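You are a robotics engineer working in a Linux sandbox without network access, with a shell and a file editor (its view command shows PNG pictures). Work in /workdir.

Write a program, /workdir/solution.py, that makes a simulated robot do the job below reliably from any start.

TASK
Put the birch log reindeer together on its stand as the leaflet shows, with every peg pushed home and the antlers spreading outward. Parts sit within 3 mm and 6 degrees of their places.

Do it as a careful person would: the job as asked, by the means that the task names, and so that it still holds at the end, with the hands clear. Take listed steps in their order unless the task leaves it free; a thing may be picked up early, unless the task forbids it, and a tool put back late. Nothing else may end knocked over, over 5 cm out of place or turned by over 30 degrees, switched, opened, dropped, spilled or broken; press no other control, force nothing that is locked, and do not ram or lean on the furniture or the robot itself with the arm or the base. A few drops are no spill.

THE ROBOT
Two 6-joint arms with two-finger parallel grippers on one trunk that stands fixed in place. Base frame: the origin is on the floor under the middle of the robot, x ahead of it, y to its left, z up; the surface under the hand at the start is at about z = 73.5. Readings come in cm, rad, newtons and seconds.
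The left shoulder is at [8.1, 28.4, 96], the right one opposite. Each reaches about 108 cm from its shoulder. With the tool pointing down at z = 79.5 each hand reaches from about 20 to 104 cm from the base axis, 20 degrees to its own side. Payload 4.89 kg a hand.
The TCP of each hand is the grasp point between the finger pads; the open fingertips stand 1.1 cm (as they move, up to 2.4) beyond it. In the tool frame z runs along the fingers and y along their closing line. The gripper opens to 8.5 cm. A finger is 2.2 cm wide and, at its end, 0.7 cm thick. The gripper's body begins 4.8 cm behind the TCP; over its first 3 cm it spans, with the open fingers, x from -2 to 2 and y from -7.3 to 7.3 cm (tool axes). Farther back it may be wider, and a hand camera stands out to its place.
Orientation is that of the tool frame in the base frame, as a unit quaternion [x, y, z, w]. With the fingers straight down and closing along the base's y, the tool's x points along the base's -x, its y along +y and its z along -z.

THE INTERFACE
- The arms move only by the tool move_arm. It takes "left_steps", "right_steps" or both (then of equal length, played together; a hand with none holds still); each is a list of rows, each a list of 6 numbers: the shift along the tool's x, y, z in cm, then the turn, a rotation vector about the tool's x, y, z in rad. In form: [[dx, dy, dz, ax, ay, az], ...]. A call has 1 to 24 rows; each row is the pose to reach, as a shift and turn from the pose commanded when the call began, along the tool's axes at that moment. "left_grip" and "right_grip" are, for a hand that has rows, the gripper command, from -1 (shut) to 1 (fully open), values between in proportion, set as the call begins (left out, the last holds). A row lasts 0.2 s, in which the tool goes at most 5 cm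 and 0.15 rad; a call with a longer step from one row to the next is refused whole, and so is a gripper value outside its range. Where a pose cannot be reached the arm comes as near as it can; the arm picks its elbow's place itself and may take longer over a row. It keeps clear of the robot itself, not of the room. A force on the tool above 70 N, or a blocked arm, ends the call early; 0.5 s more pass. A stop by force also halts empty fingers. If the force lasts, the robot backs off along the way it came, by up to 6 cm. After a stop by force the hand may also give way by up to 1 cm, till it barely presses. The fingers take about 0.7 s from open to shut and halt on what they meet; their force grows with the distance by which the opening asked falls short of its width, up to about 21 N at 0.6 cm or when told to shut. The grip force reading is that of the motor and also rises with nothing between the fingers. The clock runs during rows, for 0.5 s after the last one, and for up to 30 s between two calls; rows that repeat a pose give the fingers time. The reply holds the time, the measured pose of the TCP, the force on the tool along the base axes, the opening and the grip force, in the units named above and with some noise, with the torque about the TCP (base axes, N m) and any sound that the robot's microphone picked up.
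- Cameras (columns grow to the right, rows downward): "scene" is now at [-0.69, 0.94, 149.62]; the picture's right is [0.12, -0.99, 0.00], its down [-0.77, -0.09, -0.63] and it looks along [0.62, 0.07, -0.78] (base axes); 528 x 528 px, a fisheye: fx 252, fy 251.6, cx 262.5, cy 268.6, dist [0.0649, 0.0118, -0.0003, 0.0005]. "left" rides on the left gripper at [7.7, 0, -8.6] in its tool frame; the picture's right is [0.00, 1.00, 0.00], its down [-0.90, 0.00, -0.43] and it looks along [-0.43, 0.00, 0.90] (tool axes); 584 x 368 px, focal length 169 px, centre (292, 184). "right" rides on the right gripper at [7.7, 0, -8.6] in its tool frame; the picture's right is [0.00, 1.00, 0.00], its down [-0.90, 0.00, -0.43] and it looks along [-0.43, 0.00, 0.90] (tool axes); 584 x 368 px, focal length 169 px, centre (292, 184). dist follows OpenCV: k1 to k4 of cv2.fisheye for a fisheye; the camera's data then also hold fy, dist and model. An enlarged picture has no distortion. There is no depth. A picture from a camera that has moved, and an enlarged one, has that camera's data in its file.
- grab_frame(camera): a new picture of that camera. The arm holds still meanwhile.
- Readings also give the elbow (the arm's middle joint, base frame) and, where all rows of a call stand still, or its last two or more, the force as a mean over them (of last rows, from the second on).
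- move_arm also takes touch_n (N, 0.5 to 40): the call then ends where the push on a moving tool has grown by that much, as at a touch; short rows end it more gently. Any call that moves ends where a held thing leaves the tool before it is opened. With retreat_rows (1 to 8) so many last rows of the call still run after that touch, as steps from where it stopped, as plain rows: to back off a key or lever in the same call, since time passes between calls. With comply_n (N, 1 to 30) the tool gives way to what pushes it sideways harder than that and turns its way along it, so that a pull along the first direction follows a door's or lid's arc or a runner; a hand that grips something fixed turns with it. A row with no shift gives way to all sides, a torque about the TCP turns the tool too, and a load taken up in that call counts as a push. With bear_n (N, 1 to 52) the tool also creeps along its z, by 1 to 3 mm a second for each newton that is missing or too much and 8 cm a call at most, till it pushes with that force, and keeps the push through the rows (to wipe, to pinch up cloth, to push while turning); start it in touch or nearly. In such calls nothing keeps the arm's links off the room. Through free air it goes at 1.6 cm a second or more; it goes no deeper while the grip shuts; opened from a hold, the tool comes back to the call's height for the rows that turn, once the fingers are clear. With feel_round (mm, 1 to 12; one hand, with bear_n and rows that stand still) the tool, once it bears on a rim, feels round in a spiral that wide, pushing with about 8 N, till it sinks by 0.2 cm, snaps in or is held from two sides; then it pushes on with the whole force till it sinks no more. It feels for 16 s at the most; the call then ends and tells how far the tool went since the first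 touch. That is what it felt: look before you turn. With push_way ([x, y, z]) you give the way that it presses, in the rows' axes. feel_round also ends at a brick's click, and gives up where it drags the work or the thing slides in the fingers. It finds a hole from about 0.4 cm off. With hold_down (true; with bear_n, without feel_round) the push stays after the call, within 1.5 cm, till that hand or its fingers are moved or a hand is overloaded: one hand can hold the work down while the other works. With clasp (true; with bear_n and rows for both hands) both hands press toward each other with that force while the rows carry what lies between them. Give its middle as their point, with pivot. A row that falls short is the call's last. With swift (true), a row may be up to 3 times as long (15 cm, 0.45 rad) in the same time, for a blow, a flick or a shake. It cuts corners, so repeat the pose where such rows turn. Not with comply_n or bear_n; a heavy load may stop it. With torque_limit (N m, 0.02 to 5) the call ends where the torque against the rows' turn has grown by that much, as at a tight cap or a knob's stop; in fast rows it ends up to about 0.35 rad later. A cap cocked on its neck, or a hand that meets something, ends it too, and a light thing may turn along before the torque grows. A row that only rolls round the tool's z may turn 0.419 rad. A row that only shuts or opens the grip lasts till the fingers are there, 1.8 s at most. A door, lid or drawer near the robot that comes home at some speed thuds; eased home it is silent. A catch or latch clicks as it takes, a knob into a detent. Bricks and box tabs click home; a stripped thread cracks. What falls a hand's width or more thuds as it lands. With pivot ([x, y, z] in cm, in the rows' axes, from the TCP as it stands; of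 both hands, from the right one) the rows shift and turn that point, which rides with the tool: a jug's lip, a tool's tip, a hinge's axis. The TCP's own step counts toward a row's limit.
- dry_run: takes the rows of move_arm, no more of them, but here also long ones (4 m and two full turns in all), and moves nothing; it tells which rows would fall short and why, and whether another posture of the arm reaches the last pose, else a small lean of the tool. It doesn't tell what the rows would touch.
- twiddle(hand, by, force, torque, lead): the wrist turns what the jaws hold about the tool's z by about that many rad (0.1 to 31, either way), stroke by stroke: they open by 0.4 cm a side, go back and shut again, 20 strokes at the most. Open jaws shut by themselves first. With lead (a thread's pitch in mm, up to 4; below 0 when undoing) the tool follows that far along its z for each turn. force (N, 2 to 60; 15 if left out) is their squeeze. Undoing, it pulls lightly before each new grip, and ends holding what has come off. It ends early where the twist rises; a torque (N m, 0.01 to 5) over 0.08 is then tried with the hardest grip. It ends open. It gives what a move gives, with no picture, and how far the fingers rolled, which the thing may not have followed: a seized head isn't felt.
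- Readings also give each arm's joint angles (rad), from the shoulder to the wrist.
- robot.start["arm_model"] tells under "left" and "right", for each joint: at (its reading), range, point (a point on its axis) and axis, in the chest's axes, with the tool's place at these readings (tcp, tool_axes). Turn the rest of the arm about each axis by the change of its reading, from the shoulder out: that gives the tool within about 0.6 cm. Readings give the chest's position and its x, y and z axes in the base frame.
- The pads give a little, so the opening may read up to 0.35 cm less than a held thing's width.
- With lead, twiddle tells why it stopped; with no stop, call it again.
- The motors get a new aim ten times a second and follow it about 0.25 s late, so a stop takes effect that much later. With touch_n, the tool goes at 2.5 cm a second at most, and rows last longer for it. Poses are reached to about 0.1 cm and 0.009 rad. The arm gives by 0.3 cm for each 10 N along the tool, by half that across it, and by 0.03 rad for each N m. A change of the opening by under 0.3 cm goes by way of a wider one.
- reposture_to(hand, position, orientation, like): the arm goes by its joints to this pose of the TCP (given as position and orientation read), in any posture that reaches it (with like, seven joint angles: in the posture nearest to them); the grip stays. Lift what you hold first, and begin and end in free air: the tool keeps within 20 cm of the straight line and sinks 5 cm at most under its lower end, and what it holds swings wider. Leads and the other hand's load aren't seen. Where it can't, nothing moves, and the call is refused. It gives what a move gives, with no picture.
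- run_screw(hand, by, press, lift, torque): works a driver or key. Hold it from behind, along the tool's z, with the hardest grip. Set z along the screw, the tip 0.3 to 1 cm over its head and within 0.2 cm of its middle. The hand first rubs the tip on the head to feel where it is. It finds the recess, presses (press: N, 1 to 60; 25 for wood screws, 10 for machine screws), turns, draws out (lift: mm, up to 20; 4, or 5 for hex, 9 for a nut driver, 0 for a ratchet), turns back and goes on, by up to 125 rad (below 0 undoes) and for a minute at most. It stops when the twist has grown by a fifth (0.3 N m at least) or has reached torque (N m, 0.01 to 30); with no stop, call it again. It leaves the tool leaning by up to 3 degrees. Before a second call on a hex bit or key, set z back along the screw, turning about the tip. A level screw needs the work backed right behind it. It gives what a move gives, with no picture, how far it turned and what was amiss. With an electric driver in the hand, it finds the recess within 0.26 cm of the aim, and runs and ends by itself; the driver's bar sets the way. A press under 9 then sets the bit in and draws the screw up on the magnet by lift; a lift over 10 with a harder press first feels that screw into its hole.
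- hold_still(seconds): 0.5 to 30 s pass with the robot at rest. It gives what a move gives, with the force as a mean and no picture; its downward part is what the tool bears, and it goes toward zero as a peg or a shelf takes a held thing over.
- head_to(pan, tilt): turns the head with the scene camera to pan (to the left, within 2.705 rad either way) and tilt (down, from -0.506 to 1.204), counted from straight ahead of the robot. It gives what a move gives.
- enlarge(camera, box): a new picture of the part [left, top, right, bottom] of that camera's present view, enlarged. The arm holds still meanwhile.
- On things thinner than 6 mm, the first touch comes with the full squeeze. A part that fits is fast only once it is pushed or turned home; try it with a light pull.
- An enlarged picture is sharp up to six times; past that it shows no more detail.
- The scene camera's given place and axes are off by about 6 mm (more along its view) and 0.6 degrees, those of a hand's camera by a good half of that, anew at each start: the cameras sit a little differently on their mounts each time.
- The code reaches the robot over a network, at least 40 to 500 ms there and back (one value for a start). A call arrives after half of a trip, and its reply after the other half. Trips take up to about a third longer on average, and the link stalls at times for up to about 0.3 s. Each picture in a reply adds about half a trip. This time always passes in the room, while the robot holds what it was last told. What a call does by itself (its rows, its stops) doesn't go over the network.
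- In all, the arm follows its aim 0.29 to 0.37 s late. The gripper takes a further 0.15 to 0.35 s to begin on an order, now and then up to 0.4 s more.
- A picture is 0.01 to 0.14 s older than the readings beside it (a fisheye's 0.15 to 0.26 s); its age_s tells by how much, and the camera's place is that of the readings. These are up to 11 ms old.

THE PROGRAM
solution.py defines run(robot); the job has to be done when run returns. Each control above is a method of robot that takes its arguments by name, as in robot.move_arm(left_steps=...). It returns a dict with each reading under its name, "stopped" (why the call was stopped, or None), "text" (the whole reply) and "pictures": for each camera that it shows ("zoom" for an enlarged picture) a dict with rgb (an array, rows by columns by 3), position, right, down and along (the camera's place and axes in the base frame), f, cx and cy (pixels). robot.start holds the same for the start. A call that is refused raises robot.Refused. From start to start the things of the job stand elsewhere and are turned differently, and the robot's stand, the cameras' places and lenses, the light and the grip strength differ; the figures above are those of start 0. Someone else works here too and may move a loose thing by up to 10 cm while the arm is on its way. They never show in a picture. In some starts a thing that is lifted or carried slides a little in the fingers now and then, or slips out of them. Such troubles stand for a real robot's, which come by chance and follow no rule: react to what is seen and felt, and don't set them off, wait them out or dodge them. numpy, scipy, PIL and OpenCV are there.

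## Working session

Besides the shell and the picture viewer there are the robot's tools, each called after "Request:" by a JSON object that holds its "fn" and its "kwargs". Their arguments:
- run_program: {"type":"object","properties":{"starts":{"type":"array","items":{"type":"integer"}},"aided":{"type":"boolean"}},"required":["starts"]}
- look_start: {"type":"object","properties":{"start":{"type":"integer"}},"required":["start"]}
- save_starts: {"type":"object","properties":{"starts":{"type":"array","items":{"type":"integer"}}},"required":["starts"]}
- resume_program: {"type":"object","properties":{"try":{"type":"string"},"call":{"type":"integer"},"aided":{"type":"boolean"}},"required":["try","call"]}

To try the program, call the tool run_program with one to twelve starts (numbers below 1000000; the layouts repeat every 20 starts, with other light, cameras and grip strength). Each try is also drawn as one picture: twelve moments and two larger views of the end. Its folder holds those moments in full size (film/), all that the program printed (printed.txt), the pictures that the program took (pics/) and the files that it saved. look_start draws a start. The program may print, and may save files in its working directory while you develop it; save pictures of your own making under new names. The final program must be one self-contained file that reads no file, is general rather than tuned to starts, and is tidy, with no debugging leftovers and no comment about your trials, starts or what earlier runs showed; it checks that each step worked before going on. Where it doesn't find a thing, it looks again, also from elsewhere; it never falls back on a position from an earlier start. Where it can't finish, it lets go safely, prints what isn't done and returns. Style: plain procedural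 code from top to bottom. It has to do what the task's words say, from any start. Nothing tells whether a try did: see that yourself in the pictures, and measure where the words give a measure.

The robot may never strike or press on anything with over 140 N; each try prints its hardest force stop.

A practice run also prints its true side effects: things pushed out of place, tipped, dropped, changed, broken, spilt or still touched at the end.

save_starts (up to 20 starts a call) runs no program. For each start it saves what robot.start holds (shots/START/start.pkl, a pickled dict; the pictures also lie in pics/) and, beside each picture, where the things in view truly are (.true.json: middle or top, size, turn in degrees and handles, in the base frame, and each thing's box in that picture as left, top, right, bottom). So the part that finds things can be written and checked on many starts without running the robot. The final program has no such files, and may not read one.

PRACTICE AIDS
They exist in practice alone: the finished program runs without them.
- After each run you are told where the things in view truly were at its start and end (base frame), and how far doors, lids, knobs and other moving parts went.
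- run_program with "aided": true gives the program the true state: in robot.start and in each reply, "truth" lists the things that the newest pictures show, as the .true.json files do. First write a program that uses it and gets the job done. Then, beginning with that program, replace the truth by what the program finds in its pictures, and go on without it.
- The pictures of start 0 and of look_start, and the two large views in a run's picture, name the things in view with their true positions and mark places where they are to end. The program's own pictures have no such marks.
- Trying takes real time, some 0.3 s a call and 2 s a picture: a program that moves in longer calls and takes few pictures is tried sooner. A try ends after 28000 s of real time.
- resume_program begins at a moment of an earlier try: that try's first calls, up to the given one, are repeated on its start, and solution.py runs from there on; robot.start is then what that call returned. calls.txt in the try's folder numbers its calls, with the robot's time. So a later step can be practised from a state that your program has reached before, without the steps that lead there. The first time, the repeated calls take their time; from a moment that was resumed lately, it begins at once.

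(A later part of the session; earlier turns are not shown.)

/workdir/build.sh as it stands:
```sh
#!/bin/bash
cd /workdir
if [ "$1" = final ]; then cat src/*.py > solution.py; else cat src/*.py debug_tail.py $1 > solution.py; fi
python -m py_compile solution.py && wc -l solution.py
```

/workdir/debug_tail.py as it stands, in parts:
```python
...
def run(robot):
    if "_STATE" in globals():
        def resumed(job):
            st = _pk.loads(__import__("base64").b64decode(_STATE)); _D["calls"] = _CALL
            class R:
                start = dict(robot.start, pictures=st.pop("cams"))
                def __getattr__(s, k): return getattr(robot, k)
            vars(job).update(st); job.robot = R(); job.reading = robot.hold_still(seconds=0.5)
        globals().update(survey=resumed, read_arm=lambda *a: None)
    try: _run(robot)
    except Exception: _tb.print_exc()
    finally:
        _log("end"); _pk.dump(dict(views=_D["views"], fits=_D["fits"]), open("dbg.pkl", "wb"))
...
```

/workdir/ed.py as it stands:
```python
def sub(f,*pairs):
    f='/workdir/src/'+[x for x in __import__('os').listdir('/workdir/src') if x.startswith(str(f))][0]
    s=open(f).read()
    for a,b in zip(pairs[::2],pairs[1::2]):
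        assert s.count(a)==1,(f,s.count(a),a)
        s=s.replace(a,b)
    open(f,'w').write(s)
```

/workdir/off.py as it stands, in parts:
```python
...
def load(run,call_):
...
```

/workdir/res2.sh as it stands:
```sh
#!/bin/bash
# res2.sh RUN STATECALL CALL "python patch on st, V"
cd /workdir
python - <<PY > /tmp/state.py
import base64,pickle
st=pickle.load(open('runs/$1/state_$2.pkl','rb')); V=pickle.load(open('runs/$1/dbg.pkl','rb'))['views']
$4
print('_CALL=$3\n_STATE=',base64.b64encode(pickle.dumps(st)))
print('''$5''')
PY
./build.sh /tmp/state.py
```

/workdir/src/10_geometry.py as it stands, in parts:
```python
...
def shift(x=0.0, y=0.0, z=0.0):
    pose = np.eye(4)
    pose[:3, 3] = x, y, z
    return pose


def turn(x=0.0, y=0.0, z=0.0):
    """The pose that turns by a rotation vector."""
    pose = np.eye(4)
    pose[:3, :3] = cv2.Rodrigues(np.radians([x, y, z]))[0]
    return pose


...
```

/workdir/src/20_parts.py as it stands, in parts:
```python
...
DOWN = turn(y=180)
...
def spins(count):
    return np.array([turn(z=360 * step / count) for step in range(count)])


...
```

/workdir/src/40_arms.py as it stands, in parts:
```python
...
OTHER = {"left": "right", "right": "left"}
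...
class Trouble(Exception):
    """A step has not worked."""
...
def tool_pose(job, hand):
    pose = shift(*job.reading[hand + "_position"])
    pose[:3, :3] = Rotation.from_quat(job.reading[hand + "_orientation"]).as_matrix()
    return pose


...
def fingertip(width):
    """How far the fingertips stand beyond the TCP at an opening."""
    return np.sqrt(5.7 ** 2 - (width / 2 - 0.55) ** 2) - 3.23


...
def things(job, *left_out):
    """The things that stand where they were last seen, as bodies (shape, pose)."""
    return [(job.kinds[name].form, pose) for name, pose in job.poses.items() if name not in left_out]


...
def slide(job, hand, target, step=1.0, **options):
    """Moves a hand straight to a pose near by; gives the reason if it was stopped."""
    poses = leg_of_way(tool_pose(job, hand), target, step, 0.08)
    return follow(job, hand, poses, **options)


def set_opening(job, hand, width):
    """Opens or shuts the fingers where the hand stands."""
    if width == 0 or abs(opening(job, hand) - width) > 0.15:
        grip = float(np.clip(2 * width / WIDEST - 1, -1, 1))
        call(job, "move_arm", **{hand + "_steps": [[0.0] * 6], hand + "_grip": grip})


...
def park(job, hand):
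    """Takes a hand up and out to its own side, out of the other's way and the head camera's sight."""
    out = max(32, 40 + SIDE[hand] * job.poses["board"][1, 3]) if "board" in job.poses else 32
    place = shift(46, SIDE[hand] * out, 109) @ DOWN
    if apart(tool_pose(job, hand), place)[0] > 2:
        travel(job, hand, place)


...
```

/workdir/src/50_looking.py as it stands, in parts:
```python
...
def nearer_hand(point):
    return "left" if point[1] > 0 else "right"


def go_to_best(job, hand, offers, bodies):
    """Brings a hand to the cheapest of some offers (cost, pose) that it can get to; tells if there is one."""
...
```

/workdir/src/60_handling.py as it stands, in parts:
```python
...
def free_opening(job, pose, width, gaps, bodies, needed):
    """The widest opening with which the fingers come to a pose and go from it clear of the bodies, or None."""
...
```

```bash
cd /workdir && sed -i 's/    except Exception: _tb.print_exc()/    except Exception as e: str(e) == "stop" or _tb.print_exc()/' debug_tail.py; ./lg 026_start35 | cut -c1-150 | head -60;  ./res2.sh 024_start39 107 107 "" "_STOP=1"
```

```text
 431.1 6 #269 close_in_on body
 435.2 10 #271 look_down_on right body
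 441.7 19 #275 fit0 body [0] 0.72 [42.96 -5.11 82.98 5.51 5.5 -94.43] d [0.14 -0.15 0.6 7.22 -2.22 -3.86]
 441.7 19 #275 look_down_on right body
 447.1 26 #279 fit1 body [1] 0.71 [42.96 -5.11 83. 5.84 5.89 -94.35] d [0. 0.01 0.02 0.45 0.01 0.06]
 447.1 28 #280 fit2 neck [2] 0.68 [43.91 -20.23 75.38 0. -0. -35.36] d [0.03 -0.04 0. -0. -0. -0.33]
 447.1 28 #280 watch left
 452.1 32 #282 watch right
 456.7 40 #287 fit3 body [3, 4] 0.37 [42.82 -5.07 82.65 2.53 3.18 -92.82] d [-0.01 -0.1 0.28 3.93 -1.78 -2.1]
 456.7 41 #287 fit4 body [3, 4] 0.71 [42.94 -5.06 82.97 5.6 6.32 -94.25] d [0.12 -0.09 0.6 7.8 -1.76 -3.72]
 456.7 41 #287 sits body False [0.09 0.09 0.6 1.62 7.96 -3.43] plan [0.09 0.09 0.6 1.62 7.96 -3.43]
 456.7 41 #287 turn_over body
 471.5 57 #292 plan body right w5.40 open 7.6 lean 8 0 cost 1.4
 471.5 57 #292 pick body
 472.7 61 #294 fit5 body [1, 5] 0.72 [42.95 -5.1 82.99 5.9 6.26 -94.22] d [0.01 -0.04 0.02 0.14 -0.24 0.]
 472.7 61 #294 fit6 body [5] 0.73 [42.95 -5.11 82.99 5.9 6.26 -94.22] d [-0. -0.01 -0. 0. 0. 0.01]
 478.1 67 #297 fit7 body [1, 6] 0.72 [42.95 -5.1 83. 5.88 6.3 -94.21] d [-0. 0.01 0.01 0.01 0.04 0.01]
 478.1 67 #297 fit8 body [6] 0.74 [42.94 -5.1 83. 5.88 6.3 -94.17] d [-0. 0. -0. 0. 0. 0.04]
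 490.7 83 #302 lower_and_let_go
 493.7 87 #303 let_go
 498.7 92 #305 close_in_on body
 505.8 99 #308 look_down_on left body
 510.8 113 #312 fit9 body [7] 0.83 [45.83 16.05 74.26 1.31 1.02 -179.98] d [0.3 0.02 -2.08 0. 0. 0.]
 510.8 113 #312 look_down_on left body
 522.9 129 #316 fit10 body [8] 0.78 [45.75 16.04 74.32 -0.16 -1.17 179.98] d [-0.05 0.01 -2.04 0. 0. 0.]
 522.9 135 #317 fit11 head [9] 0.83 [28.17 9.04 74.38 0. -0. 166.21] d [-0.01 -0.05 -0. 0. 0. -0.1]
 522.9 135 #317 inspect
 522.9 135 #317 watch left
 532.7 138 #319 watch right
 537.5 146 #324 fit12 leg [10, 11] 0.70 [41.4 -8.98 76.4 -0.34 -0.58 -90.44] d [0. 0.01 -0.05 -0.22 -2.3 0.39]
 537.5 146 #324 sits leg 4 True [-0.01 0.01 -0.04 2.31 -0.2 0.36] plan [-0.01 0.01 -0.04 2.31 -0.2 0.36]
 537.5 146 #324 watch left
 542.0 150 #326 watch right
 545.6 157 #331 fit13 leg [12, 13] 0.57 [41.42 -0.99 76.38 0.2 -1.3 -91.39] d [-0.09 -0. -0.01 -0.36 -3.11 -0.56]
 545.6 158 #331 fit14 leg [12, 13] 0.55 [41.42 -0.99 76.38 0.23 -1.31 -91.43] d [-0.09 -0. -0.02 -0.35 -3.13 -0.6]
 545.6 158 #331 sits leg 3 True [0. -0.09 -0.02 3.11 -0.29 -0.59] plan [0. -0.09 -0.02 3.11 -0.29 -0.59]
 545.6 158 #331 watch left
 551.0 163 #333 watch right
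 554.6 170 #338 fit15 leg [14, 15] 0.66 [43.7 -9.01 76.38 -0.3 -0.51 -87.37] d [0.01 0.01 0.02 -0.1 -2.27 3.45]
 554.6 171 #338 fit16 leg [14, 15] 0.65 [43.7 -9.01 76.38 -0.29 -0.51 -88.04] d [0.01 0.02 0.02 -0.1 -2.28 2.79]
 554.6 171 #338 sits leg 2 True [-0.01 0.01 0.02 2.3 -0.19 3.43] plan [-0.01 0.01 0.02 2.3 -0.19 3.43]
 554.6 171 #338 watch left
 559.4 175 #340 watch right
 562.9 183 #345 fit17 leg [16, 17] 0.58 [43.71 -1.01 76.39 0.05 -1.04 -90.39] d [-0.1 0.01 0.08 -0.27 -2.84 0.44]
 562.9 183 #345 fit18 leg [16, 17] 0.55 [43.71 -1.01 76.38 0.13 -1.1 -90.58] d [-0.09 0.01 0.08 -0.26 -2.94 0.25]
 562.9 183 #345 sits leg 1 True [-0.01 -0.1 0.08 2.84 -0.24 0.41] plan [-0.01 -0.1 0.08 2.84 -0.24 0.41]
 562.9 183 #345 close_in_on body
 568.9 189 #347 look_down_on left body
 573.1 202 #351 fit19 body [18] 0.84 [45.81 16.04 74.31 0.88 0.69 -179.92] d [0.06 0.03 -2.11 0. 0. 0.]
 573.1 202 #351 look_down_on left body
 585.3 222 #355 fit20 body [19] 0.83 [45.74 16.04 74.35 0.08 -0.76 179.99] d [-0.04 0.02 -2.06 0. 0. 0.]
 585.3 228 #356 fit21 head [20] 0.89 [28.21 9.09 74.38 0. -0. 166.38] d [0.03 0.05 -0. 0. 0. 0.17]
 585.3 228 #356 mount body
 597.6 232 #359 plan body left w5.40 open 7.6 lean 0 2 cost 0.7
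 597.6 232 #359 pick body
 598.9 234 #361 fit22 body [19, 21] 0.82 [45.76 16.04 74.34 0.31 0.98 -179.96] d [0.02 0. -0.01 0.14 -0.25 0.04]
 598.9 235 #361 fit23 body [21] 0.82 [45.77 16.03 74.34 0.31 0.98 -179.95] d [0. -0. 0. 0. -0. 0.01]
 604.2 240 #364 fit24 body [19, 22] 0.82 [45.74 16.05 74.36 0.2 1.06 -179.99] d [-0.02 0.01 0.02 0.06 0.07 -0.03]
 604.2 240 #364 fit25 body [22] 0.83 [45.74 16.06 74.36 0.2 1.06 -179.96] d [-0. 0. 0. 0. -0. 0.03]
 609.5 247 #366 push_home stand
1924 solution.py
```

Request:
{"fn": "resume_program", "kwargs": {"try": "024_start39", "call": 107, "aided": true}}

```text
start 39: the program ran to its end; ended at 388 s after 77 calls; force stops 0; side effects: none; picture: runs/027_start39/film.png
truly, at the start (base frame, cm): birch leg middle [49.5, -17.5, 79.0], turned -90.0 degrees; birch leg middle [49.5, -22.5, 79.0], turned -90.0 degrees; birch leg middle [49.5, -27.5, 79.0], turned -90.0 degrees; birch leg middle [49.5, -32.5, 79.0], turned -90.0 degrees; birch log body middle [49.4, 30.6, 77.4], turned 31.0 degrees; reindeer neck middle [54.6, 8.2, 76.6], turned 96.0 degrees; birch log head middle [27.8, 19.3, 76.0], turned -9.0 degrees; antler middle [33.4, -25.5, 78.3], turned 90.0 degrees; antler middle [37.7, -30.5, 78.3], turned -90.0 degrees; reindeer nose middle [35.6, 31.2, 76.7], turned 90.0 degrees; leaflet middle [67.9, 0.0, 87.7], turned -90.0 degrees; reindeer project board middle [49.3, 0.0, 75.6], turned -90.0 degrees; oval log stand middle [42.5, 0.0, 75.4], turned -90.0 degrees; big lime striped ribbon spool middle [79.8, -59.0, 76.8], turned -90.0 degrees
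truly, at the end (base frame, cm): birch leg middle [57.5, -6.7, 75.2], turned 180.0 degrees; birch leg middle [49.5, -22.5, 79.0], turned -90.0 degrees; birch leg middle [49.5, -27.5, 79.0], turned -90.0 degrees; birch leg middle [49.5, -32.5, 79.0], turned -90.0 degrees; birch log body middle [49.4, 30.6, 77.4], turned 31.0 degrees; reindeer neck middle [54.6, 8.2, 76.6], turned 96.0 degrees; birch log head middle [27.8, 19.3, 76.0], turned -9.0 degrees; antler middle [33.4, -25.5, 78.3], turned 90.0 degrees; antler middle [37.7, -30.5, 78.3], turned -90.0 degrees; reindeer nose middle [35.6, 31.2, 76.7], turned 90.0 degrees
Setback: there is no way to take the leg 1.
Setback: there is no way to take the leg 1.
Setback: there is no way to take the leg 1.
Setback: there is no way to take the leg 1.
Stopping: the work does not get any further.
Not done: leg 1, leg 2, leg 3, leg 4, body, neck, head, first antler, second antler, nose.
```

```bash
cd /workdir && ./lg 027_start39 . all | grep -v "touch_n': 3}" | cut -c1-170 | head -70;  ./res2.sh 024_start32 112 112 "" "_STOP=1"
```

```text
 164.6 149 #107 close_in_on leg 1
 164.6 149 #107 park left
 164.6 149 #107 look_down_on right leg 1
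 169.3 155 #109 move right 13 {} [58.64 -5.38 97.27 0. 0.11 -0.11] F [-0.7, 0.5, -0.5] w 0.0 
 170.6 161 #111 fit0 leg [0] 0.65 [57.58 -3.7 75.15 88.26 -10.84 10.18] d [0.14 1.53 0.09 0. 0. 0.]
 170.6 161 #111 look_down_on right leg 1
 177.7 168 #113 move right 4 {} [58.55 -6.52 86.11 0. 0.11 -0.11] F [-0.1, 0.6, 0.4] w 0.0 
 179.0 175 #115 fit1 leg [1] 0.62 [57.53 -9.7 75.22 -13.19 -121.16 -120.76] d [-0.02 -3. 0.01 0. 0. 0.]
 179.0 175 #115 mount leg 1
 179.0 180 #115 plan leg 1 None
 179.0 180 #115 turn_over leg 1
 179.0 186 #115 plan leg 1 None
 179.0 197 #115 plan leg 1 None
 179.0 197 #115 drag_clear leg 1
 206.1 216 #116 move right 1 {'right_grip': -1.0} [58.56 -6.52 86.12 0. 0. -0.11] F [0.5, 0.0, -0.9] w 0.0 
 206.1 217 #116 !! drag_clear there is no way to take the leg 1
 206.1 217 #116 recover
 206.1 217 #116 withdraw
 206.1 217 #116 park left
 206.1 217 #116 park right
 210.6 221 #118 move right 15 {} [45.89 -40.1 108.93 0.23 -0.23 -0.11] F [-0.2, 0.1, -0.1] w 0.0 
 210.6 221 #118 seek_with leg 1 scene
 210.6 228 #120 fit2 leg [3] 0.67 [57.65 -9.68 75.15 -18.41 -119.76 -118.51] d [-0.29 -2.52 0.72 0. 0. 0.]
 210.6 228 #120 seek_with body scene
 210.6 236 #122 fit3 body [5] 0.79 [49.12 30.47 74.38 -0. -0. 31.37] d [-2.38 -1.16 -0.05 0. 0. 0.]
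 210.6 236 #122 seek_with neck scene
 210.6 244 #124 fit4 neck [7] 0.74 [54.64 8.21 75.38 0. 0. -174.7] d [-1.28 -0.22 0.95 0. 0. 0.]
 210.6 244 #124 seek_with head scene
 210.6 251 #126 fit5 head [9] 0.85 [27.82 19.32 74.38 -0. -0. -8.47] d [-0.09 -0.29 -0.05 0. 0. 0.]
 210.6 251 #126 close_in_on leg 1
 210.6 251 #126 park left
 210.6 251 #126 look_down_on right leg 1
 227.2 257 #128 move right 13 {} [58.73 -6.65 97.15 0. 0.34 -0.11] F [-0.8, 1.3, 0.1] w 0.0 
 228.5 263 #130 fit6 leg [10] 0.66 [57.59 -3.71 75.18 88.96 -11.46 10.9] d [-0.13 2.97 0.07 0. 0. 0.]
 228.5 263 #130 look_down_on right leg 1
 235.4 270 #132 move right 4 {} [58.55 -6.69 86.19 -0.11 0. -0.11] F [-0.1, -0.4, 0.5] w 0.0 
 236.7 276 #134 fit7 leg [11] 0.62 [57.51 -9.71 75.22 -13.11 -121.12 -120.91] d [-0.06 -3. 0.01 0. 0. 0.]
 236.7 276 #134 mount leg 1
 236.7 281 #134 plan leg 1 None
 236.7 281 #134 turn_over leg 1
 236.7 286 #134 plan leg 1 None
 236.7 297 #134 plan leg 1 None
 236.7 297 #134 drag_clear leg 1
 262.8 315 #135 move right 1 {'right_grip': -1.0} [58.55 -6.69 86.22 -0.11 0. -0.11] F [1.4, 0.0, 0.0] w 0.0 
 262.8 315 #135 !! drag_clear there is no way to take the leg 1
 262.8 315 #135 recover
 262.8 315 #135 withdraw
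 262.8 315 #135 park left
 262.8 315 #135 park right
 267.2 319 #137 move right 15 {} [45.96 -40.13 108.84 0. -0.11 -0.11] F [-0.2, 0.3, -0.3] w 0.0 
 267.2 319 #137 seek_with leg 1 scene
 267.2 325 #139 fit8 leg [13] 0.67 [57.65 -9.68 75.15 -18.57 -119.76 -118.41] d [-0.29 -2.52 0.72 0. 0. 0.]
 267.2 325 #139 seek_with body scene
 267.2 333 #141 fit9 body [15] 0.80 [49.12 30.46 74.38 -0. -0. 31.37] d [-2.38 -1.16 -0.05 0. 0. 0.]
 267.2 333 #141 seek_with neck scene
 267.2 340 #143 fit10 neck [17] 0.74 [54.64 8.21 75.38 0. 0. -174.53] d [-1.28 -0.22 0.95 0. 0. 0.]
 267.2 340 #143 seek_with head scene
 267.2 347 #145 fit11 head [19] 0.86 [27.82 19.31 74.38 -0. -0. -8.47] d [-0.09 -0.29 -0.05 0. 0. 0.]
 267.2 347 #145 close_in_on leg 1
 267.2 347 #145 park left
 267.2 347 #145 look_down_on right leg 1
 283.9 353 #147 move right 13 {} [58.5 -6.49 97.16 -0.11 0. -0.11] F [0.1, 1.6, 0.0] w 0.0 
 285.1 359 #149 fit12 leg [20] 0.56 [57.58 -3.69 75.2 89.14 -10.04 9.57] d [-0.14 2.99 0.09 0. 0. 0.]
 285.1 359 #149 look_down_on right leg 1
 291.9 364 #151 move right 4 {} [58.65 -6.6 86.3 -0.11 0. -0.11] F [-0.4, -0.7, 0.7] w 0.0 
 293.2 371 #153 fit13 leg [21] 0.60 [57.55 -3.69 75.17 88.92 -13.09 12.64] d [-0.02 3. -0.06 0. 0. 0.]
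 293.2 371 #153 mount leg 1
 293.2 376 #153 plan leg 1 None
 293.2 376 #153 turn_over leg 1
 293.2 380 #153 plan leg 1 None
1924 solution.py
```

Request:
{"fn": "resume_program", "kwargs": {"try": "024_start32", "call": 112, "aided": true}}

```text
start 32: the program ran to its end; ended at 238 s after 39 calls; force stops 0; side effects: none; picture: runs/028_start32/film.png
truly, at the start (base frame, cm): birch leg middle [54.5, -22.5, 79.0], turned -90.0 degrees; birch leg middle [54.5, -27.5, 79.0], turned -90.0 degrees; birch leg middle [54.5, -32.5, 79.0], turned -90.0 degrees; birch leg middle [54.5, -37.5, 79.0], turned -90.0 degrees; birch log body middle [30.4, 25.2, 77.4], turned -104.0 degrees; reindeer neck middle [42.5, -23.6, 76.6], turned -80.0 degrees; birch log head middle [31.6, 11.9, 76.0], turned 110.0 degrees; antler middle [38.4, -30.5, 78.3], turned 90.0 degrees; antler middle [42.7, -35.5, 78.3], turned -90.0 degrees; reindeer nose middle [40.6, 26.2, 76.7], turned 90.0 degrees; leaflet middle [72.9, -5.0, 87.7], turned -90.0 degrees; oval log stand middle [47.5, -5.0, 75.4], turned -90.0 degrees; reindeer project board middle [54.3, -5.0, 75.6], turned -90.0 degrees; big lime striped ribbon spool middle [84.8, -64.0, 76.8], turned -90.0 degrees
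truly, at the end (base frame, cm): birch leg middle [48.7, -1.0, 79.4], turned -168.0 degrees; birch leg middle [54.5, -27.5, 79.0], turned -90.0 degrees; birch leg middle [54.5, -32.5, 79.0], turned -90.0 degrees; birch leg middle [54.5, -37.5, 79.0], turned -90.0 degrees; birch log body middle [30.4, 25.2, 77.4], turned -104.0 degrees; reindeer neck middle [42.5, -23.6, 76.6], turned -80.0 degrees; birch log head middle [31.6, 11.9, 76.0], turned 110.0 degrees; antler middle [38.4, -30.5, 78.3], turned 90.0 degrees; antler middle [42.7, -35.5, 78.3], turned -90.0 degrees; reindeer nose middle [40.6, 26.2, 76.7], turned 90.0 degrees; oval log stand middle [47.5, -5.0, 75.4], turned -90.0 degrees; reindeer project board middle [54.3, -5.0, 75.6], turned -90.0 degrees; leaflet middle [72.9, -5.0, 87.7], turned -90.0 degrees
```

```bash
cd /workdir && ./lg 028_start32 | cut -c1-150 | head -60
```

```text
 171.8 156 #112 close_in_on leg 1
 171.8 156 #112 look_down_on right leg 1
 178.1 165 #116 fit0 leg [0] 0.19 [48.77 -1.4 76.33 -1.43 -0.77 -90.24] d [0.08 -0.37 -0.06 -1.4 0.42 -0.25]
 178.1 165 #116 fit1 leg [0] 0.19 [48.9 -1.34 76.53 -3.77 2.25 -90.59] d [0.21 -0.31 0.14 -0.96 3.83 -0.63]
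 178.1 170 #116 fit2 leg [0] 0.62 [50.26 -6.38 77.22 0.76 -116.83 -107.83] d [1.57 -5.35 -2.17 0. 0. 0.]
 178.1 170 #116 look_down_on right leg 1
 187.9 182 #120 fit3 leg [1] 0.75 [48.58 -0.57 77.15 89.58 1.06 23.85] d [-0.87 2.92 0.06 0. 0. 0.]
 187.9 182 #120 mount leg 1
 196.4 189 #123 plan leg 1 right w1.60 open 3.8 lean 44 45 cost 11.8
 196.4 189 #123 pick leg 1
 197.6 193 #125 fit4 leg [1, 2] 0.63 [48.58 -0.58 77.18 91.29 0.11 25.26] d [-0. -0.01 0.03 1.97 -1.16 0.46]
 197.6 194 #125 fit5 leg [1, 2] 0.63 [48.58 -0.58 77.19 91.34 -0.51 25.86] d [-0. -0.01 0.03 2.18 -1.91 0.47]
 197.6 194 #125 fit6 leg [2] 0.57 [48.59 -0.58 77.18 91.28 -0.02 25.13] d [0.01 0. 0. 0. 0. -0.16]
 203.0 200 #128 fit7 leg [1, 3] 0.64 [48.57 -0.57 77.2 90.91 -2.26 27.45] d [-0.01 0.01 0.02 0.29 -2.88 -0.15]
 203.0 200 #128 fit8 leg [1, 3] 0.64 [48.57 -0.57 77.2 90.92 -2.15 27.34] d [-0.01 0.01 0.02 0.27 -2.74 -0.14]
 203.0 201 #128 fit9 leg [3] 0.54 [48.58 -0.56 77.2 90.9 -2.34 27.36] d [0.01 0.01 -0. 0. 0. -0.1]
 207.6 206 #130 push_home stand
 212.2 213 #132 watch left
 217.7 224 #137 fit10 leg [4, 5] 0.64 [48.85 -1. 79.4 -1.03 -0.94 103.71] d [-0.09 -0. 0.11 0.98 -1.16 0.78]
 217.7 225 #137 fit11 stand [4, 5] 0.59 [47.53 -5.04 76.39 -0.16 0.47 -89.63] d [-0.01 -0.01 -0. 0.2 0.4 0.37]
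 230.3 246 #145 fit12 leg [6, 7] 0.67 [48.63 -1.07 76.44 0.3 -0.18 103.53] d [0.03 0.01 0.02 0.99 -0.17 1.32]
 230.3 246 #145 let_go
 237.5 257 #150 fit13 leg [8, 9] 0.68 [48.65 -1.04 76.44 0.1 -0.04 -90.72] d [-0.01 -0.01 0.04 -0.17 -0.49 -1.09]
 237.5 257 #150 sits leg 1 True [0.01 -0.01 0.04 0.49 -0.17 -1.09] plan [0.01 -0.01 0.04 0.49 -0.17 -1.09]
 237.5 257 #150 end
```

```bash
cd /workdir && cat > /tmp/e5.py <<'EOF'
from ed import sub
sub(60,'''    hand, over = nearer_hand(middle), shift(*middle[:2] - 0.4 * way[:2], points[:, 2].max() + 2.5)
    over = over @ turn(z=np.degrees(np.arctan2(way[1], way[0])))
    set_opening(job, hand, 0)
    offers = [(i, over @ spin @ DOWN @ shift(z=-fingertip(0))) for i, spin in enumerate(spins(4)[[2, 0, 1, 3]])]
    if not go_to_best(job, hand, offers, things(job)):
        raise Trouble(f"there is no way to take the {name}")
    job.fallen.add(name)
    if slide(job, hand, shift(z=middle[2] - over[2, 3]) @ tool_pose(job, hand), 0.3, touch_n=2):
        slide(job, hand, shift(*2.6 * way) @ tool_pose(job, hand), 0.2, bear_n=3)
    slide(job, hand, shift(z=3) @ tool_pose(job, hand))
''','''    top = shift(*middle[:2] - 0.4 * way[:2], points[:, 2].max()) @ turn(z=np.degrees(np.arctan2(way[1], way[0])))
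    hand, others = nearer_hand(middle), things(job, name)
    tools = [top @ turn(z=spin) @ DOWN @ shift(z=-fingertip(0)) for spin in (180, 0, 90, -90)]
    offers = [(i, shift(z=6) @ tool) for i, tool in enumerate(tools) if free_opening(job, tool, 0, [0.1], others, 0.1)]
    park(job, OTHER[hand])
    set_opening(job, hand, 0)
    if not go_to_best(job, hand, offers, others):
        raise Trouble(f"there is no way to take the {name}")
    job.fallen.add(name)
    if slide(job, hand, shift(z=middle[2] - top[2, 3] - 6) @ tool_pose(job, hand), 0.4, touch_n=2):
        slide(job, hand, shift(*2.6 * way) @ tool_pose(job, hand), 0.2, bear_n=3)
    slide(job, hand, shift(z=4) @ tool_pose(job, hand))
''','''    if not go_to_best(job, hand, offers, others):
        raise Trouble(f"there is no way to take''','''    if not go_to_best(job, hand, offers, things(job)):
        raise Trouble(f"there is no way to take''')
EOF
PYTHONPATH=/workdir python /tmp/e5.py; ./res2.sh 024_start39 107 107 "" "_STOP=1"
```

```text
1926 solution.py
```

Request:
{"fn": "resume_program", "kwargs": {"try": "024_start39", "call": 107, "aided": true}}

```text
start 39: the program ran to its end; ended at 686 s after 244 calls; force stops 0; side effects: none; picture: runs/029_start39/film.png
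truly, at the start (base frame, cm): birch leg middle [49.5, -17.5, 79.0], turned -90.0 degrees; birch leg middle [49.5, -22.5, 79.0], turned -90.0 degrees; birch leg middle [49.5, -27.5, 79.0], turned -90.0 degrees; birch leg middle [49.5, -32.5, 79.0], turned -90.0 degrees; birch log body middle [49.4, 30.6, 77.4], turned 31.0 degrees; reindeer neck middle [54.6, 8.2, 76.6], turned 96.0 degrees; birch log head middle [27.8, 19.3, 76.0], turned -9.0 degrees; antler middle [33.4, -25.5, 78.3], turned 90.0 degrees; antler middle [37.7, -30.5, 78.3], turned -90.0 degrees; reindeer nose middle [35.6, 31.2, 76.7], turned 90.0 degrees; leaflet middle [67.9, 0.0, 87.7], turned -90.0 degrees; reindeer project board middle [49.3, 0.0, 75.6], turned -90.0 degrees; oval log stand middle [42.5, 0.0, 75.4], turned -90.0 degrees; big lime striped ribbon spool middle [79.8, -59.0, 76.8], turned -90.0 degrees
truly, at the end (base frame, cm): birch leg middle [43.7, 4.0, 79.4], turned -13.0 degrees; birch leg middle [49.5, -22.5, 79.0], turned -90.0 degrees; birch leg middle [49.5, -27.5, 79.0], turned -90.0 degrees; birch leg middle [49.5, -32.5, 79.0], turned -90.0 degrees; birch log body middle [49.4, 30.6, 77.4], turned 31.0 degrees; reindeer neck middle [54.6, 8.2, 76.6], turned 96.0 degrees; birch log head middle [27.8, 19.3, 76.0], turned -9.0 degrees; antler middle [33.4, -25.5, 78.3], turned 90.0 degrees; reindeer nose middle [35.6, 31.2, 76.7], turned 91.0 degrees; oval log stand middle [42.6, 0.0, 75.4], turned -90.0 degrees; reindeer project board middle [49.3, 0.0, 75.6], turned -90.0 degrees; leaflet middle [67.9, 0.0, 87.7], turned -90.0 degrees
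```

```bash
cd /workdir && ./lg 029_start39 . all | grep -v "touch_n': 3}\| park " | cut -c1-190 | head -70;  ./res2.sh 024_start42 343 343 "" "_STOP=6"
```

```text
 164.9 6 #107 close_in_on leg 1
 164.9 6 #107 look_down_on right leg 1
 169.6 12 #109 move right 13 {} [58.62 -5.39 97.22 0. 0. -0.11] F [-0.7, 0.5, -0.5] w 0.0 
 170.9 18 #111 fit0 leg [0] 0.67 [57.59 -3.69 75.15 88.56 -11.06 10.24] d [0.15 1.54 0.1 0. 0. 0.]
 170.9 18 #111 look_down_on right leg 1
 176.9 22 #113 move right 4 {} [58.55 -6.49 86.16 0. 0.11 -0.11] F [0.0, 0.6, 0.3] w 0.0 
 178.2 29 #115 fit1 leg [1] 0.60 [57.51 -9.7 75.23 -14.18 -120.33 -120.4] d [-0.04 -3.01 0.03 0. 0. 0.]
 178.2 29 #115 mount leg 1
 178.2 35 #115 plan leg 1 None
 178.2 35 #115 turn_over leg 1
 178.2 39 #115 plan leg 1 None
 178.2 50 #115 plan leg 1 None
 178.2 50 #115 drag_clear leg 1
 205.4 71 #116 move right 1 {'right_grip': -1.0} [58.55 -6.5 86.18 0. 0. -0.11] F [0.4, 0.1, -0.2] w 0.0 
 206.8 73 #117 move right 2 {} [57.94 -6.6 84.44 -0. 0. 11.25] F [0.0, -1.4, 0.2] w 0.0 
 211.7 78 #118 move right 20 {'touch_n': 2} [57.88 -6.63 78.68 -0. 0.11 11.14] F [0.2, -0.4, 0.0] w 0.0 
 213.0 80 #119 move right 6 {'touch_n': 2} [57.88 -6.63 78.6 -0. 0.11 11.14] F [-0.9, 0.5, -0.2] w 0.0 STOP stopped in row 3 (right hand): the force on the tool changed by as much as was ask
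 217.9 91 #120 move right 20 {'bear_n': 3} [55.32 -7.16 78.37 0.23 -0.23 11.14] F [0.5, 2.2, 2.7] w 0.0 
 220.0 95 #121 move right 6 {} [55.3 -7.08 82.1 0.11 -0.11 11.14] F [-0.3, -0.6, 0.1] w 0.0 
 220.0 95 #121 close_in_on leg 1
 220.0 95 #121 look_down_on right leg 1
 222.9 99 #123 move right 6 {} [58.65 -6.69 97.43 0.11 -0.11 11.14] F [-0.4, -1.0, -0.5] w 0.0 
 224.2 104 #125 fit2 leg [2] 0.53 [57.18 -3.68 75.18 90.03 -11.41 10.75] d [-0.34 3.02 -0.04 0. 0. 0.]
 224.2 104 #125 seek_with leg 1 right
 224.2 110 #127 fit3 leg [4] 0.53 [57.2 -3.68 75.17 90.32 -9.54 8.24] d [0.06 3.09 0.74 0. 0. 0.]
 224.2 115 #128 fit4 leg [5] 0.24 [38.43 4.76 77.15 70.11 85.44 96.52] d [0.91 -6.05 2.71 0. 0. 0.]
 224.2 115 #128 look_down_on right leg 1
 233.9 118 #129 move right 1 {} [58.12 -6.38 97.1 0.11 -0.11 11.14] F [0.2, -0.1, -0.6] w 0.0 
 235.2 123 #131 fit5 leg [6] 0.53 [57.18 -3.68 75.18 89.83 -9.88 9.18] d [0.02 3. 0.05 0. 0. 0.]
 242.3 129 #133 move right 13 {} [46.04 -39.98 109.19 -0.11 0.11 0.23] F [-0.1, -0.2, 0.5] w 0.0 
 242.3 129 #133 look_down_on left leg 1
 247.0 135 #135 move left 13 {} [44.81 4.01 101.34 0. 0. -0.11] F [0.2, 0.3, 0.8] w 8.51 
 248.3 137 #137 fit6 leg [7] 0.15 [44.07 4.07 76.35 1.78 -1.77 -90.31] d [0.37 0.08 -0.04 0. -2.26 -0.29]
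 248.3 138 #137 fit7 leg [7] 0.18 [44.06 4.05 76.24 -5.8 1.3 -89.51] d [0.36 0.06 -0.14 -2.87 4.53 0.45]
 248.3 143 #137 fit8 leg [7] 0.27 [46.85 -1.76 77.19 -11.08 -118.72 -117.5] d [3.15 -5.75 -2.19 0. 0. 0.]
 258.7 151 #139 move left 13 {} [45.94 39.91 108.99 -0.11 0. -0.11] F [0.8, 0.1, 0.7] w 8.51 
 258.7 151 #139 look_down_on right leg 1
 262.5 156 #141 move right 9 {} [50.5 -17.62 100.97 -0.23 0.11 0.23] F [0.0, -0.5, -0.5] w 0.0 
 263.8 159 #143 fit9 leg [8] 0.13 [49.21 -17.16 75.86 2.93 -2.62 -90.14] d [-0.34 0.32 -0.13 0.2 -3.54 -0.23]
 263.8 159 #143 fit10 leg [8] 0.13 [49.2 -17.18 75.81 2.59 -3.11 -89.79] d [-0.35 0.29 -0.17 -0.33 -3.63 0.13]
 263.8 166 #143 fit11 leg [8] 0.27 [49.94 -17.11 76.76 90.07 -11.75 11.8] d [0.39 0.36 -2.22 0. 0. 0.]
 263.8 166 #143 withdraw
 274.5 175 #145 move right 9 {} [45.92 -39.85 108.87 0.11 0. -0.23] F [-0.6, -1.3, 0.7] w 0.0 
 274.5 175 #145 seek_with leg 1 scene
 274.5 183 #147 fit12 leg [10] 0.71 [57.22 -3.7 75.16 88.87 -10.87 9.98] d [-0.72 3.07 0.73 0. 0. 0.]
 274.5 183 #147 look_down_on right leg 1
 282.2 190 #149 move right 13 {} [58.03 -6.63 97.3 0.11 0. -0.34] F [0.4, 0.4, 0.0] w 0.0 
 283.5 196 #151 fit13 leg [11] 0.52 [57.17 -3.69 75.19 89.71 -10.19 9.53] d [-0.01 3.01 -0.01 0. 0. 0.]
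 291.3 203 #153 move right 13 {} [46.31 -40.05 108.96 0.11 0.11 0.23] F [0.0, -0.2, 0.7] w 0.0 
 291.3 203 #153 look_down_on left
 295.1 207 #155 move left 12 {} [33.62 9.94 100.5 0. 0. -0.11] F [-0.1, -0.3, 0.5] w 8.51 
 295.1 207 #155 seek_with leg 1 left
 296.4 214 #158 rec none leg 1 13 [37.14 -10.79 74.43]
 296.4 218 #159 fit14 leg [14] 0.13 [42.57 8.92 75.17 -16.15 -121.04 -117.07] d [1.85 -4.7 0.73 0. 0. 0.]
 296.4 223 #160 fit15 leg [15] 0.12 [41.93 8.16 75.18 80.56 61.52 79.67] d [-6.39 -3.86 0.74 0. 0. 0.]
 296.4 223 #160 look_down_on left
 306.4 228 #162 move left 6 {} [51.55 10.09 100.57 0. 0.11 -0.11] F [0.1, -0.3, 0.9] w 8.51 
 306.4 228 #162 seek_with leg 1 left
 307.7 234 #165 fit16 leg [17] 0.07 [40.55 6.39 75.18 48.85 108.28 117.33] d [1.03 -5.63 0.75 0. 0. 0.]
 307.7 239 #166 fit17 leg [18] 0.20 [43.86 -9.37 77.19 30.98 -98.62 -87.07] d [4.72 3.02 2.75 0. 0. 0.]
 307.7 244 #167 fit18 leg [19] 0.75 [57.18 -9.81 75.04 -14.35 -122.78 -119.34] d [0.04 -2.24 0.61 0. 0. 0.]
 319.1 249 #169 move left 11 {} [45.84 40.03 108.75 -0.11 0. -0.11] F [-0.4, -0.6, 0.8] w 8.51 
 319.1 249 #169 look_down_on right leg 1
 323.5 254 #171 move right 13 {} [58.32 -6.96 97.06 -0.34 -0.11 0.23] F [-0.1, 0.7, -0.6] w 0.0 
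 324.8 261 #173 fit19 leg [20] 0.54 [57.16 -3.72 75.22 89.39 -9.16 8.4] d [-0.06 3.1 0.26 0. 0. 0.]
 324.8 261 #173 look_down_on right
 332.3 267 #175 move right 9 {} [33.34 -9.85 100.13 -0.11 -0.11 0.23] F [-0.5, 1.0, 0.0] w 0.0 
 332.3 267 #175 seek_with leg 1 right
 333.6 274 #178 fit20 leg [22] 0.11 [48.18 -9.91 75.17 88.31 -9.71 13.96] d [1.84 4.47 0.74 0. 0. 0.]
 333.6 280 #179 fit21 leg [23] 0.23 [46.1 4.5 77.17 32.4 -98.62 -85.95] d [-2.22 -6.73 2.74 0. 0. 0.]
1926 solution.py
```

Request:
{"fn": "resume_program", "kwargs": {"try": "024_start42", "call": 343, "aided": true}}

```text
start 42: the program ran to its end; ended at 656 s after 49 calls; force stops 0; side effects: none; picture: runs/030_start42/film.png
truly, at the start (base frame, cm): birch leg middle [54.6, -22.5, 79.0], turned -90.0 degrees; birch leg middle [54.6, -27.5, 79.0], turned -90.0 degrees; birch leg middle [54.6, -32.5, 79.0], turned -90.0 degrees; birch leg middle [54.6, -37.5, 79.0], turned -90.0 degrees; birch log body middle [40.6, 37.0, 77.4], turned 52.0 degrees; reindeer neck middle [44.8, -23.8, 76.6], turned -21.0 degrees; birch log head middle [34.4, -8.9, 76.0], turned -5.0 degrees; antler middle [38.4, -30.5, 78.3], turned 90.0 degrees; antler middle [42.7, -35.5, 78.3], turned -90.0 degrees; reindeer nose middle [40.5, 26.2, 76.7], turned 90.0 degrees; leaflet middle [72.9, -5.0, 87.7], turned -90.0 degrees; oval log stand middle [47.5, -5.0, 75.4], turned -90.0 degrees; reindeer project board middle [54.3, -5.0, 75.6], turned -90.0 degrees; big lime striped ribbon spool middle [84.8, -64.0, 76.8], turned -90.0 degrees
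truly, at the end (base frame, cm): birch leg middle [61.3, -6.5, 75.2], turned -1.0 degrees; birch leg middle [48.7, -9.0, 79.4], turned -35.0 degrees; birch leg middle [46.4, -1.0, 79.4], turned -89.0 degrees; birch leg middle [46.4, -9.0, 79.4], turned -90.0 degrees; birch log body middle [47.6, -5.4, 85.4], turned -90.0 degrees; reindeer neck middle [47.6, -0.7, 87.8], turned 90.0 degrees; birch log head middle [34.4, -8.9, 76.0], turned -5.0 degrees; antler middle [38.4, -30.5, 78.3], turned 90.0 degrees; antler middle [42.7, -35.5, 78.3], turned -90.0 degrees; reindeer nose middle [40.5, 26.2, 76.7], turned 102.0 degrees; oval log stand middle [47.6, -5.0, 75.4], turned -90.0 degrees; leaflet middle [72.9, -5.0, 87.7], turned -90.0 degrees; reindeer project board middle [54.3, -5.0, 75.6], turned -90.0 degrees
```

```bash
cd /workdir && ./lg 030_start42 | cut -c1-150 | head -60
```

```text
 530.6 567 #343 close_in_on neck
 533.4 570 #345 look_down_on right neck
 538.5 578 #349 fit0 neck [0] 0.13 [47.97 -1.15 86.64 1.03 -1.65 -89.93] d [0.44 -0.38 -0.03 -0.87 -3.62 0.]
 538.5 579 #349 fit1 neck [0] 0.15 [47.67 -0.04 86.67 2.66 -2.63 -90.9] d [0.14 0.72 -0.01 -0.47 -5.26 -1.]
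 538.5 605 #349 fit2 neck [0] 0.30 [47.72 -4.82 88.57 -16.45 121.43 117.37] d [0.14 -4.04 0.69 0. 0. 0.]
 538.5 605 #349 withdraw
 569.6 631 #351 seek_with neck scene
 569.6 645 #353 fit3 neck [2] 0.63 [47.35 -5.11 87.82 -2.69 0.23 176.13] d [-11.24 1.43 13.34 0. 0. 0.]
 569.6 645 #353 look_down_on right neck
 584.9 681 #357 fit4 neck [3] 0.69 [47.2 -5.16 87.75 -0.19 0.14 178.54] d [-0.11 -0.06 -1.27 0. 0. 0.]
 584.9 681 #357 look_down_on right neck
 610.0 713 #361 fit5 neck [4] 0.75 [47.19 -5.16 87.79 -0.16 0.13 -1.69] d [-0.01 0. -1.15 0. 0. 0.]
 610.0 713 #361 mount neck
 621.2 724 #364 plan neck right w2.30 open 4.5 lean 0 2 cost 0.6
 621.2 724 #364 pick neck
 622.3 726 #366 fit6 neck [4, 5] 0.71 [47.19 -5.16 87.7 -0.15 0.69 -1.9] d [0.01 0. -0.09 0.01 0.56 -0.21]
 622.3 726 #366 fit7 neck [5] 0.71 [47.18 -5.15 87.7 -0.15 0.69 -1.96] d [-0.02 0. 0. -0. -0. -0.06]
 626.9 732 #369 fit8 neck [4, 6] 0.73 [47.22 -5.15 87.62 -0.12 0.86 -1.86] d [0.03 0. -0.08 0.03 0.17 0.04]
 626.9 732 #369 fit9 neck [6] 0.74 [47.21 -5.15 87.62 -0.12 0.86 -1.84] d [-0.01 0. 0. 0. 0. 0.01]
 630.8 736 #371 push_home body
 632.2 738 #373 watch left
 637.8 747 #378 fit10 neck [7, 8] 0.75 [47.41 -0.85 89.68 1.12 1.73 -0.16] d [0.14 0.02 0.04 -0.41 -0.58 0.25]
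 637.8 748 #378 fit11 body [7, 8] 0.73 [47.57 -5.02 82.39 -0.9 0.54 -90.48] d [-0.2 0.08 -0.04 -0.72 -0.99 -0.54]
 649.0 771 #386 fit12 neck [9, 10] 0.75 [47.64 -0.63 86.66 0.47 1.34 1.02] d [-0.01 0. -0. 0.1 -0.23 -0.67]
 649.0 771 #386 let_go
 655.8 781 #391 fit13 body [11, 12] 0.68 [47.54 -4.97 82.39 -0.67 0.58 -90.1] d [-0.24 0.13 -0.04 -0.54 -1.11 -0.15]
 655.8 782 #391 fit14 neck [11, 12] 0.65 [47.6 -0.66 86.63 -0.28 -0.16 -89.71] d [-0. 0.01 -0.03 -0.75 -1.84 0.24]
 655.8 782 #391 fit15 neck [11, 12] 0.65 [47.6 -0.66 86.63 -0.35 -0.09 -89.73] d [-0. 0.01 -0.03 -0.76 -1.75 0.22]
 655.8 782 #391 sits neck True [-0.01 -0. -0.03 1.84 -0.76 0.23] plan [-0.17 -0.31 -0.11 1.84 -0.76 0.23]
 655.8 782 #391 end
```

```bash
cd /workdir && ./lg 029_start39 . all | grep -A7 " drag_clear \| mount " | grep -v "touch_n': 3}\| park " | cut -c1-170 | head -70; python - <<'EOF'
import pickle
D=pickle.load(open('/workdir/runs/029_start39/dbg.pkl','rb')); p=None
for v in D['views']:
    t=[(t['centre'],t['yaw']) for t in v['truth'] or [] if 'leg' in t['name'] and t['centre'][2]<77]
    if t and t!=p: print(v['id'],t); p=t
EOF
```

```text
 178.2 29 #115 mount leg 1
 178.2 35 #115 plan leg 1 None
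 178.2 35 #115 turn_over leg 1
 178.2 39 #115 plan leg 1 None
 178.2 50 #115 plan leg 1 None
 178.2 50 #115 drag_clear leg 1
 205.4 71 #116 move right 1 {'right_grip': -1.0} [58.55 -6.5 86.18 0. 0. -0.11] F [0.4, 0.1, -0.2] w 0.0 
 206.8 73 #117 move right 2 {} [57.94 -6.6 84.44 -0. 0. 11.25] F [0.0, -1.4, 0.2] w 0.0 
 211.7 78 #118 move right 20 {'touch_n': 2} [57.88 -6.63 78.68 -0. 0.11 11.14] F [0.2, -0.4, 0.0] w 0.0 
 213.0 80 #119 move right 6 {'touch_n': 2} [57.88 -6.63 78.6 -0. 0.11 11.14] F [-0.9, 0.5, -0.2] w 0.0 STOP stopped in row 3 (right hand): the force on the tool changed b
 217.9 91 #120 move right 20 {'bear_n': 3} [55.32 -7.16 78.37 0.23 -0.23 11.14] F [0.5, 2.2, 2.7] w 0.0 
 220.0 95 #121 move right 6 {} [55.3 -7.08 82.1 0.11 -0.11 11.14] F [-0.3, -0.6, 0.1] w 0.0 
--
 564.9 622 #300 mount leg 1
 564.9 629 #300 plan leg 1 None
 564.9 629 #300 turn_over leg 1
 564.9 636 #300 plan leg 1 None
 564.9 648 #300 plan leg 1 None
 564.9 648 #300 drag_clear leg 1
 596.0 671 #301 move right 1 {'right_grip': -1.0} [58.17 -6.68 86.16 -0. 0.23 0.34] F [0.0, 0.4, 0.1] w 0.0 
 597.3 673 #302 move right 2 {} [57.44 -6.55 84.39 -0. -0.11 11.02] F [0.2, -0.3, -0.2] w 0.0 
 602.2 677 #303 move right 20 {'touch_n': 2} [57.47 -6.66 78.53 -0. -0.11 10.91] F [-0.3, 0.5, 0.5] w 0.0 
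 603.6 679 #304 move right 6 {'touch_n': 2} [57.46 -6.65 78.37 -0. -0.11 10.91] F [-0.1, 0.1, 0.7] w 0.0 STOP stopped in row 3 (right hand): the force on the tool changed
 608.5 690 #305 move right 20 {'bear_n': 3} [54.96 -7.23 78.34 0.11 -0.34 10.91] F [0.5, 1.3, 3.3] w 0.0 
 610.6 693 #306 move right 6 {} [54.99 -7.22 82.28 0.11 -0.23 10.91] F [-1.0, 0.0, -0.3] w 0.0 
--
 622.2 712 #314 mount leg 1
 629.6 720 #315 move right 1 {'right_grip': -0.45882352941176474} [56.74 -6.51 86.11 -0.11 0.34 10.91] F [0.7, -0.3, 0.7] w 2.3 
 633.8 724 #317 move right 14 {} [56.1 -12.43 81.52 22.9 25.08 -87.98] F [-0.1, 0.4, 0.2] w 2.3 
 633.8 724 #317 plan leg 1 right w1.60 open 2.3 lean 30 60 cost 12.6
 633.8 724 #317 pick leg 1
 635.0 726 #319 fit54 leg [68, 69] 0.60 [55.91 -3.7 75.2 89.08 -14.14 13.62] d [-0.02 0. 0.04 -0.55 -3.99 -0.24]
 635.0 727 #319 fit55 leg [68, 69] 0.59 [55.9 -3.7 75.2 89.63 -9.39 8.85] d [-0.02 0.01 0.03 -0.44 2.08 -0.21]
0 [([57.5, -6.7, 75.2], 180.0)]
2 [([57.1, -6.7, 75.2], 180.0)]
67 [([55.9, -6.7, 75.2], 180.0)]
```

```bash
cd /workdir && cat t15.py; python t15.py 023; python t15.py 024 | head -20; python t15.py 022 | head; for r in runs/023*; do echo $(basename $r) $(grep ' fit[0-9]* stand' $r/log.txt | tail -1 | sed 's/  */ /g' | cut -d' ' -f6- | cut -c1-90); done
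```

```text
import pickle,glob,sys,numpy as np
# things that moved on the table without being carried
for r in sorted(sum([glob.glob('runs/'+a+'*') for a in sys.argv[1:]],[])):
    try: D=pickle.load(open(r+'/dbg.pkl','rb'))
    except Exception: continue
    last={}
    for v in D['views']:
        for t in v['truth'] or []:
            k=t['name'].split()[-1]
            if k in('leg','antler'): continue
            c=np.array(t['centre'])
            if k in last and np.linalg.norm(c-last[k][0])>0.5 and abs(c[2]-last[k][0][2])<1.2 and (c[2]<78.5 or k=='leaflet'): print(r,k,'v',last[k][1],v['id'],last[k][0],c,t['yaw'],t['tilt'])
            last[k]=(c,v['id'])
runs/023_start31 head v 91 92 [30.4 23.9 76. ] [32.8 17.2 76.4] 144.0 62
runs/024_start33 head v 104 105 [53.2 22.4 76. ] [53.2 21.8 76. ] 61.0 0
runs/024_start34 neck v 87 88 [51.5  6.6 76.6] [50.7  6.4 76.6] -80.0 0
runs/024_start35 body v 5 6 [45.2 21.5 77.4] [40.8 16.5 77.4] 125.0 0
runs/024_start36 neck v 71 72 [30.1  5.2 76.6] [38.6 12.4 75.5] -5.0 90
runs/024_start37 head v 81 82 [31.5 28.7 76. ] [39.3 30.3 76. ] 129.0 0
runs/024_start38 body v 77 78 [52.4 15.  77.4] [52.  11.9 77.4] -54.0 0
runs/024_start38 head v 112 113 [42.6 34.6 76. ] [42.7 19.2 76.4] 13.0 62
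runs/024_start40 neck v 104 105 [ 30.6 -27.6  76.6] [28.9 18.8 75.5] -137.0 90
runs/024_start40 head v 124 125 [46.3 27.2 76. ] [46.  26.6 76. ] 158.0 0
runs/022_start2 body v 77 78 [40.6 37.  77.4] [43.1  5.9 76.4] 176.0 126
runs/022_start8 body v 5 6 [35.5 25.  77.4] [38.4 20.6 77.4] -64.0 0
023_start20 stand [38] 0.60 [ 42.17 9.98 77.04 0. 0. -89.61] d [-0.24 -0.58 0.64 0. 0. 0.08]
023_start21 stand [67, 68] 0.76 [ 42.46 -0.04 76.4 0.39 0.96 -88.92] d [-0.1 -0.04 -0. 0.63 -0.21 1.27
023_start22 stand [57, 58] 0.73 [ 47.52 -5.02 76.42 -0.19 0.19 -90.01] d [-0. -0.02 0. 0.05 -0.01 -0.1
023_start23 stand [69, 70] 0.67 [ 47.54 -5.06 76.4 -0.01 1.11 -89.35] d [ 0.06 -0.03 -0. 0.22 0.51 -0.
023_start24 stand [67, 68] 0.72 [ 42.49 4.92 76.37 0.2 -0.43 -90.04] d [-0.05 -0.03 -0. -0.51 -0.88 -0
023_start25 stand [61, 62] 0.74 [ 47.48 4.97 76.39 0.1 -0.47 -90.3 ] d [-0.07 0.01 -0. -0.54 -0.85 -0.
023_start26 stand [78, 79] 0.78 [ 42.52 4.95 76.38 0.35 0.56 -89.32] d [-0.05 0.01 -0. 0.11 -0.62 0.79
023_start27 stand [65, 66] 0.76 [ 42.51 9.88 76.41 0.05 0.36 -89.26] d [-0.02 -0.1 -0. -0.16 -0.51 0.7
023_start28 stand [86, 87] 0.78 [ 42.56 4.94 76.38 0.27 0.08 -89.99] d [ 0.02 -0.06 -0. 0.03 -0.55 -0.
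023_start29 stand [64, 65] 0.76 [ 42.55 -0.11 76.4 0.56 -0.22 -89.79] d [-0.01 -0.04 -0. -0.08 -0.95 -
023_start30 stand [67, 68] 0.75 [ 42.43 9.95 76.38 0.4 0.99 -88.53] d [-0.1 -0.05 -0. 0.71 0.06 1.33]
023_start31 stand [72, 73] 0.73 [ 47.48 -5.06 76.41 0.05 0.29 -89.56] d [-0.02 -0.01 -0. 0.25 -0.02 0.
```

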